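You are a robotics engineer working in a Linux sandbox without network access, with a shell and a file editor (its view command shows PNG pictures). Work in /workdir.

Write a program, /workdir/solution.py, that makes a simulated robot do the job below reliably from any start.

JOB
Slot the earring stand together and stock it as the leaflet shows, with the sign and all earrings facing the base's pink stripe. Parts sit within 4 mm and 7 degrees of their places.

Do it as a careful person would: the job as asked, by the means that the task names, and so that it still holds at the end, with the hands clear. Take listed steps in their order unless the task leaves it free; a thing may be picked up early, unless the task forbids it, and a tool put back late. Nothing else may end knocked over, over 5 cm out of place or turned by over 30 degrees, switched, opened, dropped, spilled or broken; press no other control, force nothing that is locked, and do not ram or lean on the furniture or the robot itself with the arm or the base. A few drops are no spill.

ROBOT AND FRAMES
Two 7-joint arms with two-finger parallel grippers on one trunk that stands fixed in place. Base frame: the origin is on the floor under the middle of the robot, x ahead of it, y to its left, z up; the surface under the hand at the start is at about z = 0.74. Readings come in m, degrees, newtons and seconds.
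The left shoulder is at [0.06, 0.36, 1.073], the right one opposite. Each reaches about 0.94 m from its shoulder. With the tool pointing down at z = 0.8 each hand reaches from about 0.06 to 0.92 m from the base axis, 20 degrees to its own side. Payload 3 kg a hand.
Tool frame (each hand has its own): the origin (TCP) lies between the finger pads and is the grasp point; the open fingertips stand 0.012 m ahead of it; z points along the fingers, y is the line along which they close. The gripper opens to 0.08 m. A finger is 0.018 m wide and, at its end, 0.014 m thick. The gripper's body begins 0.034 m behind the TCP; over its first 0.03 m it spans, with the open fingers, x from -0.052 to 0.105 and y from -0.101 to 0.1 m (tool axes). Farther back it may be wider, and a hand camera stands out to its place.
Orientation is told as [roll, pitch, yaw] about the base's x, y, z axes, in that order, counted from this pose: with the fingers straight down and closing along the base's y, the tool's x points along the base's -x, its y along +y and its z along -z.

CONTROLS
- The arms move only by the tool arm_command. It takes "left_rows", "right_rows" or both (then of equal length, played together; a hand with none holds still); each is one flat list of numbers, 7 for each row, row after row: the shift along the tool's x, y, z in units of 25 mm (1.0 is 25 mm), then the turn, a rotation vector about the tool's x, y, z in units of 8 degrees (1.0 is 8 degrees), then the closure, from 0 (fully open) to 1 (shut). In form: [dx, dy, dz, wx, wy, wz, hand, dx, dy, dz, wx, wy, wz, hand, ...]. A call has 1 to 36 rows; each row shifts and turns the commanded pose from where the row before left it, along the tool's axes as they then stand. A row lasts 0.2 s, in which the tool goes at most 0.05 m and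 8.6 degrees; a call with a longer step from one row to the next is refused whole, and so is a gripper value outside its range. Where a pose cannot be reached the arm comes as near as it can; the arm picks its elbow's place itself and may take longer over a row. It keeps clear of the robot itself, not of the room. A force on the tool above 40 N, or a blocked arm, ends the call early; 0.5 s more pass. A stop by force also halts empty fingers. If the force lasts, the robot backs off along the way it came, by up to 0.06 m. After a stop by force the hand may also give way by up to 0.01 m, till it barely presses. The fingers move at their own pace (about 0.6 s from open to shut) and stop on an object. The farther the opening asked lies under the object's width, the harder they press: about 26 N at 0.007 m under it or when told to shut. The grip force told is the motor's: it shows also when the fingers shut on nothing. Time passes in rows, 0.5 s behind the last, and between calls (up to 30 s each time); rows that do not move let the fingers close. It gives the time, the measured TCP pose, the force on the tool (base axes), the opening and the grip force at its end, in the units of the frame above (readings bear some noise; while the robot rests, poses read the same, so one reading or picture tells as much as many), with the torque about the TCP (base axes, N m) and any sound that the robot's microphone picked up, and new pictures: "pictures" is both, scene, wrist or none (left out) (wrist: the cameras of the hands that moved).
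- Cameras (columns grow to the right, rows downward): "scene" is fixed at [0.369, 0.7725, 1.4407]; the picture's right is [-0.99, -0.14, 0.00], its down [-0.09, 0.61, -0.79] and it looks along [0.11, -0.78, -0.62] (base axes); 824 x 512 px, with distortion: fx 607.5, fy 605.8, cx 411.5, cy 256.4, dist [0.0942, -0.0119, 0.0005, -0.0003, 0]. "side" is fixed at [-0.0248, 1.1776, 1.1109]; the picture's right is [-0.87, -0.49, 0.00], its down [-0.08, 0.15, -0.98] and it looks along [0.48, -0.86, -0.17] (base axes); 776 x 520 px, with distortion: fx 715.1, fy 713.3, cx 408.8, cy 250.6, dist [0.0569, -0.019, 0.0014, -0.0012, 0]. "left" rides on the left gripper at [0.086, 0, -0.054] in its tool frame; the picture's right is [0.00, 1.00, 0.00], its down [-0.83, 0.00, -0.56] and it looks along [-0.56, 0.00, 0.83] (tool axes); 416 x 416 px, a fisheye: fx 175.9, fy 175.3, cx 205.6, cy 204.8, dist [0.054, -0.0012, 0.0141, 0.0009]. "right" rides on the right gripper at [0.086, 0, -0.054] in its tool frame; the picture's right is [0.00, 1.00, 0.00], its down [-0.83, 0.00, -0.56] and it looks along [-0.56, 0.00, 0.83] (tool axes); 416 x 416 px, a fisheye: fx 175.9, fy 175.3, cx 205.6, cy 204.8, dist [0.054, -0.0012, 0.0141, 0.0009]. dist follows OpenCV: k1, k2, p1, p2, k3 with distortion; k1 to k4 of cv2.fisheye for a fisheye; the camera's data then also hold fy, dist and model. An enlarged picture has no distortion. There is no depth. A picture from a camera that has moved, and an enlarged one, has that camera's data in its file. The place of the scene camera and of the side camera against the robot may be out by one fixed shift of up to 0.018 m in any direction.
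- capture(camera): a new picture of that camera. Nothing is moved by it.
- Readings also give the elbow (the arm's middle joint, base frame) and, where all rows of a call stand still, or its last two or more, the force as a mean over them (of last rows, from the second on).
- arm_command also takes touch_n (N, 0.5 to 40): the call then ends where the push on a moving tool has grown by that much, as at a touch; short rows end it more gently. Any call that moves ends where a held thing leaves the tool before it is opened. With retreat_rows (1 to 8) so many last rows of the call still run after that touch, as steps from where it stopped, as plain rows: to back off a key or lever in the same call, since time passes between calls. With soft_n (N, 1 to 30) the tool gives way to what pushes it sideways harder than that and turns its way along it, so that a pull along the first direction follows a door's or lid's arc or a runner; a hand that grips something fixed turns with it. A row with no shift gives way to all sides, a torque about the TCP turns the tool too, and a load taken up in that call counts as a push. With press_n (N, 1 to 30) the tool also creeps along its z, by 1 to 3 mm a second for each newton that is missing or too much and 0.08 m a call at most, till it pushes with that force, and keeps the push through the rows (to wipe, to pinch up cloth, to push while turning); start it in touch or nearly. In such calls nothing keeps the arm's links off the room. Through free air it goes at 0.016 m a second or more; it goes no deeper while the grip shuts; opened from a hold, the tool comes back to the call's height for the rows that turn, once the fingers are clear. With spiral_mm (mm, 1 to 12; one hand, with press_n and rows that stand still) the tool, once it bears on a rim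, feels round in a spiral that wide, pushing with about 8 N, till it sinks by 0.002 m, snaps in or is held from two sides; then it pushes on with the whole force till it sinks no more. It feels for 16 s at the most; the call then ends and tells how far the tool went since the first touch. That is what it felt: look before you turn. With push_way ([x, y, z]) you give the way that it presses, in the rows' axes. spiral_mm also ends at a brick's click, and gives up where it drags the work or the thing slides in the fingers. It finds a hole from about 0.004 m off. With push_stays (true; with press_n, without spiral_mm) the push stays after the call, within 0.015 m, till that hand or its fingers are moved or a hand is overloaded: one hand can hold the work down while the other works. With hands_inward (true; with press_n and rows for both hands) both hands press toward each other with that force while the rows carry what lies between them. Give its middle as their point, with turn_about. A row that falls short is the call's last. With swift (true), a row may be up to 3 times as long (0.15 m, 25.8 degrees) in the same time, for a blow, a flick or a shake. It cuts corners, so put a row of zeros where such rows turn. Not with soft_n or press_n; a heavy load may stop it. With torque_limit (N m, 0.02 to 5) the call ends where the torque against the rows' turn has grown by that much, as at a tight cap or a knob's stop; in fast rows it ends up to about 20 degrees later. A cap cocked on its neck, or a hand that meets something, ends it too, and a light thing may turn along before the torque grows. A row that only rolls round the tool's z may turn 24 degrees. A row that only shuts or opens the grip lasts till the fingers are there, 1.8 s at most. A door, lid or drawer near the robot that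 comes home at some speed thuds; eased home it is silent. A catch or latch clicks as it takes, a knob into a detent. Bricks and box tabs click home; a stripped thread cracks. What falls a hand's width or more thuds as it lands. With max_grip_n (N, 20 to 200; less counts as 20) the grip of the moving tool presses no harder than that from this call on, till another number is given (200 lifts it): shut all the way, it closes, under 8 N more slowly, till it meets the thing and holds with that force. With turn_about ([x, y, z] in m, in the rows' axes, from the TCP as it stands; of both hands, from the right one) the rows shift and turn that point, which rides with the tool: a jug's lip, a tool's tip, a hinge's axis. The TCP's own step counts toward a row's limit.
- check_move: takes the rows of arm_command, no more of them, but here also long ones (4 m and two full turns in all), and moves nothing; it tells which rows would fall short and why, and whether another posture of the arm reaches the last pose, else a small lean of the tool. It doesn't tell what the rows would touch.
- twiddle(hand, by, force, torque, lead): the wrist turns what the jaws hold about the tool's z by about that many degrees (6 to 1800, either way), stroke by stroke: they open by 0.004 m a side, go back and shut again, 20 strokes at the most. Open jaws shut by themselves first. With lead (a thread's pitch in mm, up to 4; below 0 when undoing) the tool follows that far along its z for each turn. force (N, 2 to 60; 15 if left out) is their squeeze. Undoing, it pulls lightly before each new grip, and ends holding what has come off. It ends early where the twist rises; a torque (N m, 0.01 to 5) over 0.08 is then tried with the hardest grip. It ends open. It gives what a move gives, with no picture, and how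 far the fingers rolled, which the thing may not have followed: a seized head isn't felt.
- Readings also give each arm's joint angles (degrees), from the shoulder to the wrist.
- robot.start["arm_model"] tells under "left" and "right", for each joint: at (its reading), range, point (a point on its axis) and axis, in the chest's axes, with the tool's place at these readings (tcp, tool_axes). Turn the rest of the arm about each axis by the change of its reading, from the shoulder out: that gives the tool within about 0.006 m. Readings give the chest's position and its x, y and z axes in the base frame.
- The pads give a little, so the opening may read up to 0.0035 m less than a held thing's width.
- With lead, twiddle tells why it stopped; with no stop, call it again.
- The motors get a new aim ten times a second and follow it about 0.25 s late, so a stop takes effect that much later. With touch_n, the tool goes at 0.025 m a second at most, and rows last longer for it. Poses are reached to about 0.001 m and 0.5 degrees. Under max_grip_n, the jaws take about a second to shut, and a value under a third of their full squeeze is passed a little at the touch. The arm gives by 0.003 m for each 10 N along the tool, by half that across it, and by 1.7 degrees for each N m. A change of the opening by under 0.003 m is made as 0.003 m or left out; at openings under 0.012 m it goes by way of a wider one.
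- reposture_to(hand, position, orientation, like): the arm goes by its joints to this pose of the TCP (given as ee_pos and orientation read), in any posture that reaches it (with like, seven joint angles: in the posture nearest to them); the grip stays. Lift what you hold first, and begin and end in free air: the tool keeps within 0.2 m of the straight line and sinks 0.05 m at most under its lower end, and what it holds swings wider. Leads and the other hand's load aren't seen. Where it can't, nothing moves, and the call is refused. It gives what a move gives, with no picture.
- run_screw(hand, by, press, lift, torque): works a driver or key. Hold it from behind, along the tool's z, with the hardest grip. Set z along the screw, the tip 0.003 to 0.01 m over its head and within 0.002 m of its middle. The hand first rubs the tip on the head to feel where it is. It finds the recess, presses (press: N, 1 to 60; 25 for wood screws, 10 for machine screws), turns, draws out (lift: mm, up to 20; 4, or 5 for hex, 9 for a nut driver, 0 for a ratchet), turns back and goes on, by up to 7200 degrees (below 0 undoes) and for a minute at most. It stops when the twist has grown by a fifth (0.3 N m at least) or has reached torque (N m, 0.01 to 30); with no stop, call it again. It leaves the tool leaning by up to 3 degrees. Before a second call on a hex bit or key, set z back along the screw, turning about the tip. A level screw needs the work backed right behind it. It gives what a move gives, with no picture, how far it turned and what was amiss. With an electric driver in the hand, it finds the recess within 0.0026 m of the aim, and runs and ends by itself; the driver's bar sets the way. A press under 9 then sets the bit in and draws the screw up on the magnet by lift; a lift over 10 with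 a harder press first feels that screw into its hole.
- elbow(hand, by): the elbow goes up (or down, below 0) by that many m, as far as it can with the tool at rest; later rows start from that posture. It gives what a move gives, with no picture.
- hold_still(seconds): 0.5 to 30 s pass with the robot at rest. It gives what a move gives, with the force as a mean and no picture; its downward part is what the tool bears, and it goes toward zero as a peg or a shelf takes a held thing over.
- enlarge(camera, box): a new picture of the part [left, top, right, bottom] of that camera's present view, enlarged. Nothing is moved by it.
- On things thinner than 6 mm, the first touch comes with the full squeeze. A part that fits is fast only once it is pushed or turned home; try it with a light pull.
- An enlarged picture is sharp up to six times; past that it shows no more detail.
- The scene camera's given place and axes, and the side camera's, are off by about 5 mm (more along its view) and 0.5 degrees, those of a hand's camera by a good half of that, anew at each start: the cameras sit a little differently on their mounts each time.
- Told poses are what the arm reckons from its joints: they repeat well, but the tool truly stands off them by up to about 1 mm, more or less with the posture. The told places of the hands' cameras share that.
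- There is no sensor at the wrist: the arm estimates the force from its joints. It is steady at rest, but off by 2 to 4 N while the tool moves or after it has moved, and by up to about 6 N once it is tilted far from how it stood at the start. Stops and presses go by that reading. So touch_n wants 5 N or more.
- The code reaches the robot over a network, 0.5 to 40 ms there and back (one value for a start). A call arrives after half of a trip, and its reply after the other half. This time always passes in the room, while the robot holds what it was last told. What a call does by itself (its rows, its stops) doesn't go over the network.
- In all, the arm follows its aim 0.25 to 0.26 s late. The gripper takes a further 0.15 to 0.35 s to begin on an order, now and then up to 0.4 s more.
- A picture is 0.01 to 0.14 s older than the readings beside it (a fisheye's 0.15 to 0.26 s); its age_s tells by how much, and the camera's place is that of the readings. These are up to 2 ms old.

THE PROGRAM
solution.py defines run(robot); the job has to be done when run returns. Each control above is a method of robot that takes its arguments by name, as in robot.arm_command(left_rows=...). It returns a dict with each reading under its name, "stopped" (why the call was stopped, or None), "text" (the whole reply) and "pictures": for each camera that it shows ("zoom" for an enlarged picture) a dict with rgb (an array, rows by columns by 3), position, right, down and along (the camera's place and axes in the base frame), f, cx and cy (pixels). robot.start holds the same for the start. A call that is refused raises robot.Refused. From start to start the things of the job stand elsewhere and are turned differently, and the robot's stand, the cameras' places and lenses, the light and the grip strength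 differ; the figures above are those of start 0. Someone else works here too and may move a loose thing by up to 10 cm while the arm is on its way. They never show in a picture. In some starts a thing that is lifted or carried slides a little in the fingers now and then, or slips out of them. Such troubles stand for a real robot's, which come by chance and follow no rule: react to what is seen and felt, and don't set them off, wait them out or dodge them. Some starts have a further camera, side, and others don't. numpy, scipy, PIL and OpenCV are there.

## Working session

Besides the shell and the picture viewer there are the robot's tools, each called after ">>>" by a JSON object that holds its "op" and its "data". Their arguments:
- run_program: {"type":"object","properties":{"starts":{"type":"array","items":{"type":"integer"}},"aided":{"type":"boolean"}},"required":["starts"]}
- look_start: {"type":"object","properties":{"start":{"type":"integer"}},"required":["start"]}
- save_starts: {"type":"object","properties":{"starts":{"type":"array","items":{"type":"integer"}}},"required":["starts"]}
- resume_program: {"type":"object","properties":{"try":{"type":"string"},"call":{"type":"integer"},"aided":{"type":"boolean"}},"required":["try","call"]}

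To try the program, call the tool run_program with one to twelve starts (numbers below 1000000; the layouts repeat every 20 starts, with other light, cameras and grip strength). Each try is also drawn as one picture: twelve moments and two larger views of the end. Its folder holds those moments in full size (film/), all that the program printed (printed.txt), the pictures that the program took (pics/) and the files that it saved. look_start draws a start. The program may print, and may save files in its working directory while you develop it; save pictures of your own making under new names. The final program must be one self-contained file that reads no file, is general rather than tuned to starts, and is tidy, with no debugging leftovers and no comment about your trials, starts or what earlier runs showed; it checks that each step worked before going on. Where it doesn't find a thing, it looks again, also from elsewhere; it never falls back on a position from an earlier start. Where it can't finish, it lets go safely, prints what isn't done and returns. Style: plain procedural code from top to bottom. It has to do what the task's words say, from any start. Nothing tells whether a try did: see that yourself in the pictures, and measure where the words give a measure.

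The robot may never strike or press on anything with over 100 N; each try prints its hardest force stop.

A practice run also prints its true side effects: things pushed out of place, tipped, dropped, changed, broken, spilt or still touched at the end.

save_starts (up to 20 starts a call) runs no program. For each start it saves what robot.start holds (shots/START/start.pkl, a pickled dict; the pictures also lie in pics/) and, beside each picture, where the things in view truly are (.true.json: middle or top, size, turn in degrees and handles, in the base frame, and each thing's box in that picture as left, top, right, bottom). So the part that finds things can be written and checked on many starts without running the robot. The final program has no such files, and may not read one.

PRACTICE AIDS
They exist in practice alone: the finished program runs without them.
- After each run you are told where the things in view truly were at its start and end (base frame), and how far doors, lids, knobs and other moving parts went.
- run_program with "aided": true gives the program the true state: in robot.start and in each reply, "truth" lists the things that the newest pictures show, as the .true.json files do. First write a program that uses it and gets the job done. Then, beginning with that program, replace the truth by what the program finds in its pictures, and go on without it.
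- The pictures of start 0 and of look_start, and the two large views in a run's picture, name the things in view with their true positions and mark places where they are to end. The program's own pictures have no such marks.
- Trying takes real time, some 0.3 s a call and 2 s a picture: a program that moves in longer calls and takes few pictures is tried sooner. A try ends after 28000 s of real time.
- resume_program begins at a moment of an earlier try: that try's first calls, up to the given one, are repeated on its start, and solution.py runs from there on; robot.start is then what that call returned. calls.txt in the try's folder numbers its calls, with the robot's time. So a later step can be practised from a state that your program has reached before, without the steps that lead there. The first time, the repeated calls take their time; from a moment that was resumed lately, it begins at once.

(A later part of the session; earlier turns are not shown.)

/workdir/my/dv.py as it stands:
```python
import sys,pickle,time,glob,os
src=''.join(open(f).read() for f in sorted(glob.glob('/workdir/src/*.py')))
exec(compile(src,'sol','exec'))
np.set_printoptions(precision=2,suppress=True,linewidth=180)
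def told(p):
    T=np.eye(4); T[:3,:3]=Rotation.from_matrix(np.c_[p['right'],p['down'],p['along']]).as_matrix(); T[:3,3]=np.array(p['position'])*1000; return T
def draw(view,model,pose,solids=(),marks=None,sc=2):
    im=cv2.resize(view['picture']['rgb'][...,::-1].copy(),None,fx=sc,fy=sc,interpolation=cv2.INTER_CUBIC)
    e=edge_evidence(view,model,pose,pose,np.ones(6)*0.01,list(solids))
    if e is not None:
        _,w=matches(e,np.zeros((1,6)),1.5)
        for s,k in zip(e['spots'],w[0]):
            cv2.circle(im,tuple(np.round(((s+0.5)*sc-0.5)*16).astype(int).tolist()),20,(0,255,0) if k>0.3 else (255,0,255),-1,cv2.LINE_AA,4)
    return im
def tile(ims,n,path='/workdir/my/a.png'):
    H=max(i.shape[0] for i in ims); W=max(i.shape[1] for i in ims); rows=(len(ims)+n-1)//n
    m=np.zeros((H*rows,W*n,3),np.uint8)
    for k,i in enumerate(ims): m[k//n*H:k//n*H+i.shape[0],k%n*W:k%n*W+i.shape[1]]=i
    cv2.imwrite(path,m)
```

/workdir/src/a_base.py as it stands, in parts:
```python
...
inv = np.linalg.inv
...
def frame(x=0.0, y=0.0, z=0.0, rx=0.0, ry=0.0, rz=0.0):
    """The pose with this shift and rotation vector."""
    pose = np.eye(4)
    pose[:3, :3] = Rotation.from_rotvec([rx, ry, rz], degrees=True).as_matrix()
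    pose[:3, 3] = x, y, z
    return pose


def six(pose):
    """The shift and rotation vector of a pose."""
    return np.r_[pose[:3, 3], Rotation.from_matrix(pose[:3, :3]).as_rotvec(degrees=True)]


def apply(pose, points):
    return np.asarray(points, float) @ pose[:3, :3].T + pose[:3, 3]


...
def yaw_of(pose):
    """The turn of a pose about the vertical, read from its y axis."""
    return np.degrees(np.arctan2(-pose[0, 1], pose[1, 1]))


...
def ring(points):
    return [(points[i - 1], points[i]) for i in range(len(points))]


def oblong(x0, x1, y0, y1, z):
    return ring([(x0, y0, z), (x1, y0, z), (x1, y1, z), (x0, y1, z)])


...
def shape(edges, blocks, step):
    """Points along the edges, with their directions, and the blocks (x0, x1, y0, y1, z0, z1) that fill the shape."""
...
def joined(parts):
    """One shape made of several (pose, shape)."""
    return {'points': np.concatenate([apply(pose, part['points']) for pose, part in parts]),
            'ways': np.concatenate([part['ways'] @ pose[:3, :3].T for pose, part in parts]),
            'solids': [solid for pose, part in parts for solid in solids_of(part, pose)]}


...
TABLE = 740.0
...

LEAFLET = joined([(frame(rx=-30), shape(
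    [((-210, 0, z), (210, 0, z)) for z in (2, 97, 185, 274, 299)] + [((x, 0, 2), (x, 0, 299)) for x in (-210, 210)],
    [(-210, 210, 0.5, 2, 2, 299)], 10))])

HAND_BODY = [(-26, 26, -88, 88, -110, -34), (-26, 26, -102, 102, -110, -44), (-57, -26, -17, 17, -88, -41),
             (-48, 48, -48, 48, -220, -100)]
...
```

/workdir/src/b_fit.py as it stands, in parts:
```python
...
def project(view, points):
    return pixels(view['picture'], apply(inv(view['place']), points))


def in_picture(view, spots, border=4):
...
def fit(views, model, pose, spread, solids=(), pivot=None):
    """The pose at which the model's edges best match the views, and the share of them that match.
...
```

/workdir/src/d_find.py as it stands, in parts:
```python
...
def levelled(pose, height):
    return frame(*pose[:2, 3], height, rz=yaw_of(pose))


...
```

View /workdir/my/a.png

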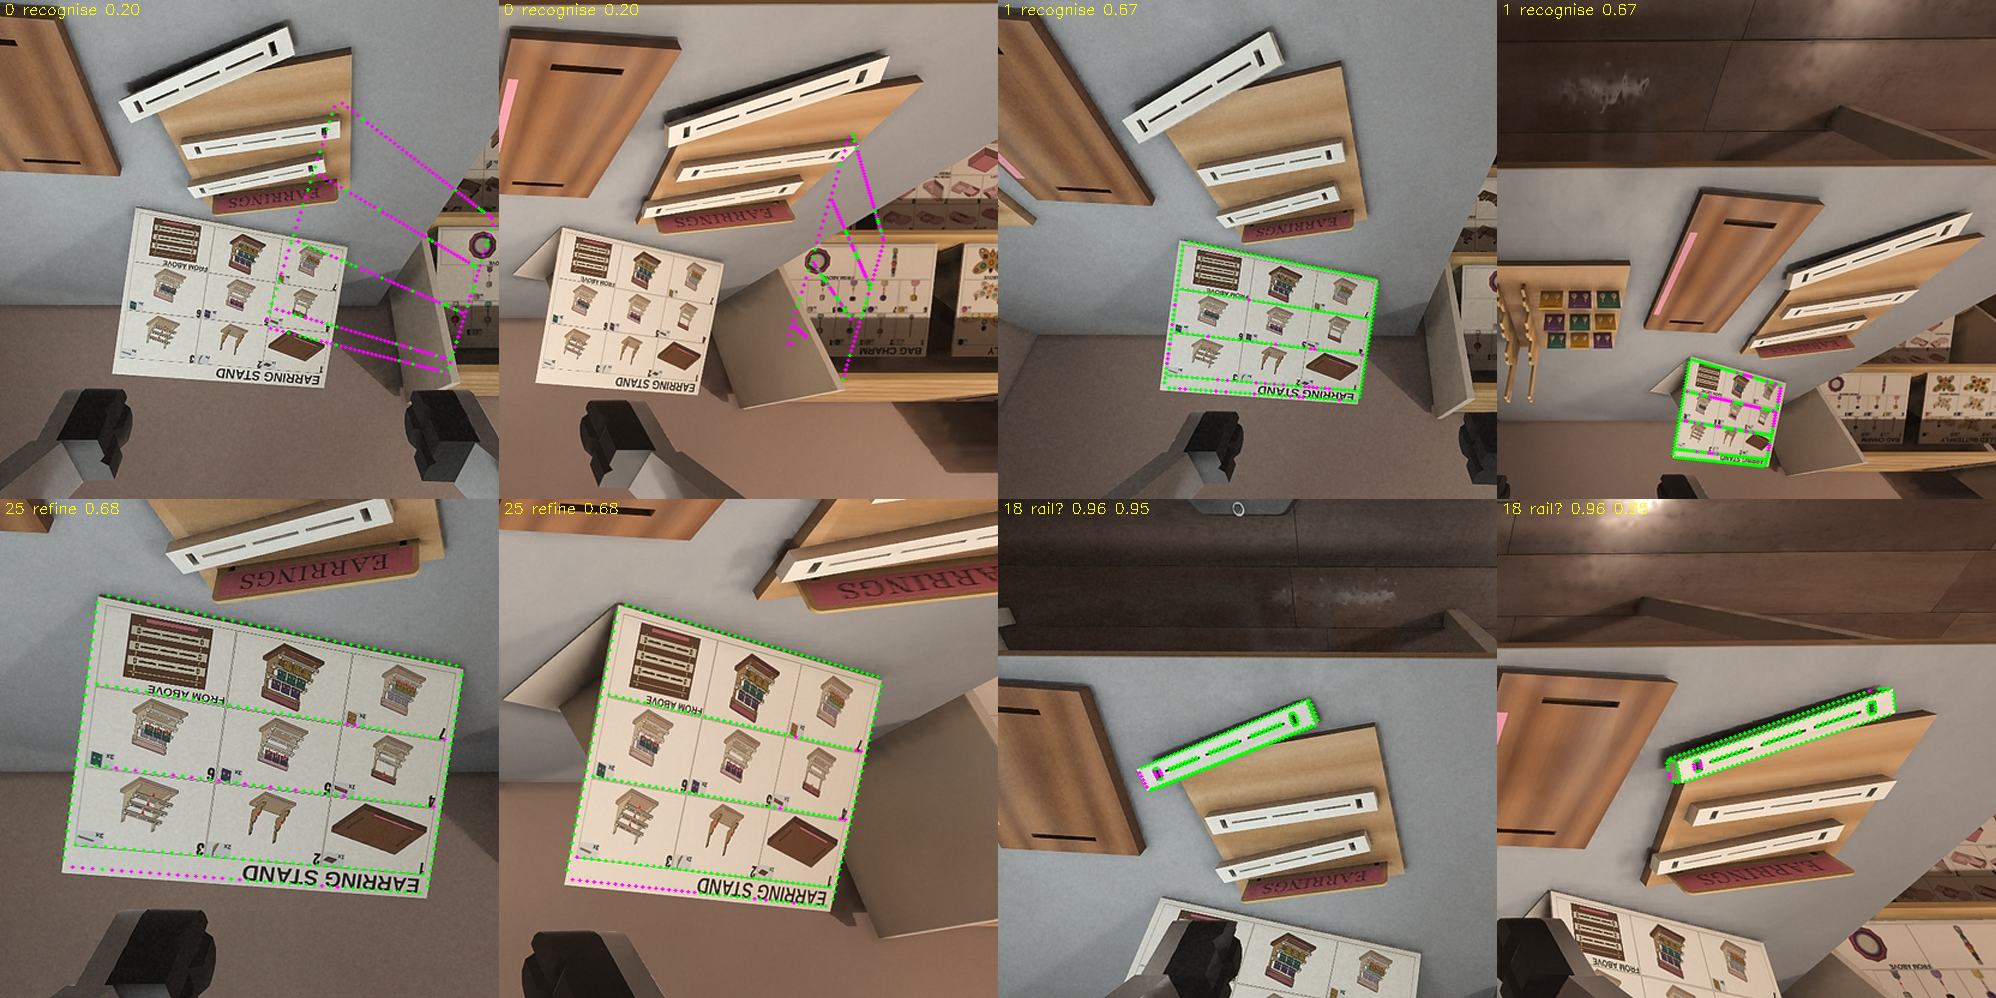

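```bash
cd /workdir && cat > my/v5.py <<'EOF'
exec(open('my/dv.py').read())
for run,i in (('013_start33',25),('013_start22',28)):
    l=pickle.load(open(f'runs/{run}/log.pkl','rb'))[i]
    res=[]
    for a in (27,28,29,30,31,32):
      for W in (416,420,424):
        for H in (294,298,302,306):
            M=joined([(frame(rx=-a), shape(oblong(-W/2,W/2,0,0,0)[:0]+ring([(-W/2,0,2),(W/2,0,2),(W/2,0,H+2),(-W/2,0,H+2)]),[(-210,210,0.5,2,2,299)],15))])
            f=fit(l['views'],M,levelled(l['pose'],740),(2,3,0.5,0.01,0.01,0.5))
            res.append((round(f['support'],2),a,W,H,round(f['pose'][2,3],1)))
    print(sorted(res)[::-1][:6])
EOF
python my/v5.py
```

```text
[(0.9, 30, 420, 302, np.float64(742.2)), (0.86, 30, 424, 302, np.float64(741.8)), (0.84, 30, 420, 306, np.float64(739.1)), (0.83, 30, 424, 306, np.float64(738.6)), (0.81, 30, 416, 302, np.float64(741.9)), (0.79, 31, 424, 306, np.float64(740.0))]
[(0.89, 30, 416, 306, np.float64(736.9)), (0.88, 30, 420, 302, np.float64(741.4)), (0.88, 29, 420, 302, np.float64(740.3)), (0.86, 30, 420, 306, np.float64(736.8)), (0.85, 30, 424, 302, np.float64(742.0)), (0.85, 29, 424, 302, np.float64(740.3))]
```

```bash
cd /workdir && python - <<'EOF'
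s=open('src/a_base.py').read()
a=s.index("LEAFLET = joined"); b=s.index("HAND_BODY = [")
s=s[:a]+'''LEAFLET = joined([(frame(rx=-30), shape(
    ring([(-210, 0, 4), (210, 0, 4), (210, 0, 306), (-210, 0, 306)])
    + [((-210, 0, z), (210, 0, z)) for z in np.linspace(4, 306, 16)[1:-1]], [(-210, 210, 0.5, 2, 4, 306)], 12))])

'''+s[b:]
open('src/a_base.py','w').write(s)
EOF
cat > /tmp/leaf.py <<'EOF'
def find_leaflet(views):
    """The leaflet is the sheet, leaning back from the robot, that is whiter than all around it."""
    def rim(inset):
        x, low, high = 210 - inset, 4 + inset, 306 - inset
        edges = ring([(-x, 0, low), (x, 0, low), (x, 0, high), (-x, 0, high)])
        return apply(frame(rx=-30), [np.linspace(a, b, 8, endpoint=False) for a, b in edges]).reshape(-1, 3)

    spots = np.stack(np.meshgrid(np.arange(450, 1000, 8), np.arange(-150, 500, 12), [TABLE]), -1).reshape(-1, 1, 3)
    best = []
    for yaw in np.arange(-135, -45, 3):
        inner, outer = (colours_at(views, spots + apply(frame(rz=yaw), rim(inset))).min(-1) for inset in (10, -14))
        contrast = np.clip(inner - outer, -20, 30).mean(1)
        best.append((contrast.max(), yaw, contrast.argmax()))
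    _, yaw, index = max(best)
    return frame(*spots[index, 0], rz=yaw)
EOF
cat > my/v6.py <<'EOF'
exec(open('my/dv.py').read())
def colours_at(views, points):
    total, count = 1e-3, 1e-3
    for view in views:
        spots = project(view, np.atleast_3d(points.T).T).astype(np.float32)
        inside = in_picture(view, spots)[..., None]
        total = total + inside * cv2.remap(view['picture']['rgb'], spots[..., 0], spots[..., 1], cv2.INTER_LINEAR)
        count = count + inside
    return (total / count).reshape(points.shape)
exec(open('/tmp/leaf.py').read())
SHEET=joined([(frame(rx=-30), shape(ring([(-210, 0, 4), (210, 0, 4), (210, 0, 306), (-210, 0, 306)]),[(-210, 210, 0.5, 2, 4, 306)], 12))])
sets=[pickle.load(open(f'runs/{run}/log.pkl','rb'))[i]['views'] for run,i in (('013_start33',0),('013_start33',1),('013_start22',0),('013_start22',4))]
for s in (20,24,25,27,31,35,36,39):
    L=pickle.load(open(f'runs/012_start{s}/log.pkl','rb')); sets.append([L[8]['view'],L[10]['view']])
for V in sets:
    t=time.time(); p=find_leaflet(V); t=time.time()-t
    f=fit(V,SHEET,p,(10,8,2,0.2,0.2,2.5))
    print(round(t,1),p[:3,3],round(yaw_of(p)),round(f['support'],2),six(inv(p)@f['pose']))
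EOF
python my/v6.py
```

```text
1.5 [794. 210. 740.] -111 0.81 [13.96 -2.79 -3.   -0.19  0.04  3.28]
1.3 [778. 186. 740.] -108 0.82 [-14.05   3.94  -3.55  -0.1    0.11   0.25]
1.3 [578. 258. 740.] -90 0.66 [-11.38  11.32  -0.89  -0.12  -0.28  -0.46]
1.1 [594. 270. 740.] -93 0.62 [10.44 -5.17 -0.82  0.17 -0.38  2.38]
1.4 [706. 246. 740.] -102 0.76 [ 9.72  3.24 -1.15 -0.09 -0.23 -0.12]
1.4 [898. 186. 740.] -72 0.76 [ -6.94 -18.27   1.39  -0.05  -0.34  -2.47]
1.4 [786. 270. 740.] -93 0.83 [10.62  2.65  0.45 -0.    0.32  2.73]
1.3 [642. 318. 740.] -93 0.87 [ 3.47  3.12 -2.1   0.12  0.39  3.11]
1.3 [674. 342. 740.] -90 0.84 [ 1.7   1.3  -2.38  0.02  0.31  1.36]
1.4 [738. 294. 740.] -81 0.73 [ 15.4  -12.1    4.78   0.04   0.13   1.93]
1.4 [890. 186. 740.] -81 0.74 [ 9.1  12.24 -0.04  0.06  0.41  2.33]
1.3 [858. 222. 740.] -102 0.78 [ 10.48 -17.47   1.75  -0.05  -0.15  -2.6 ]
```

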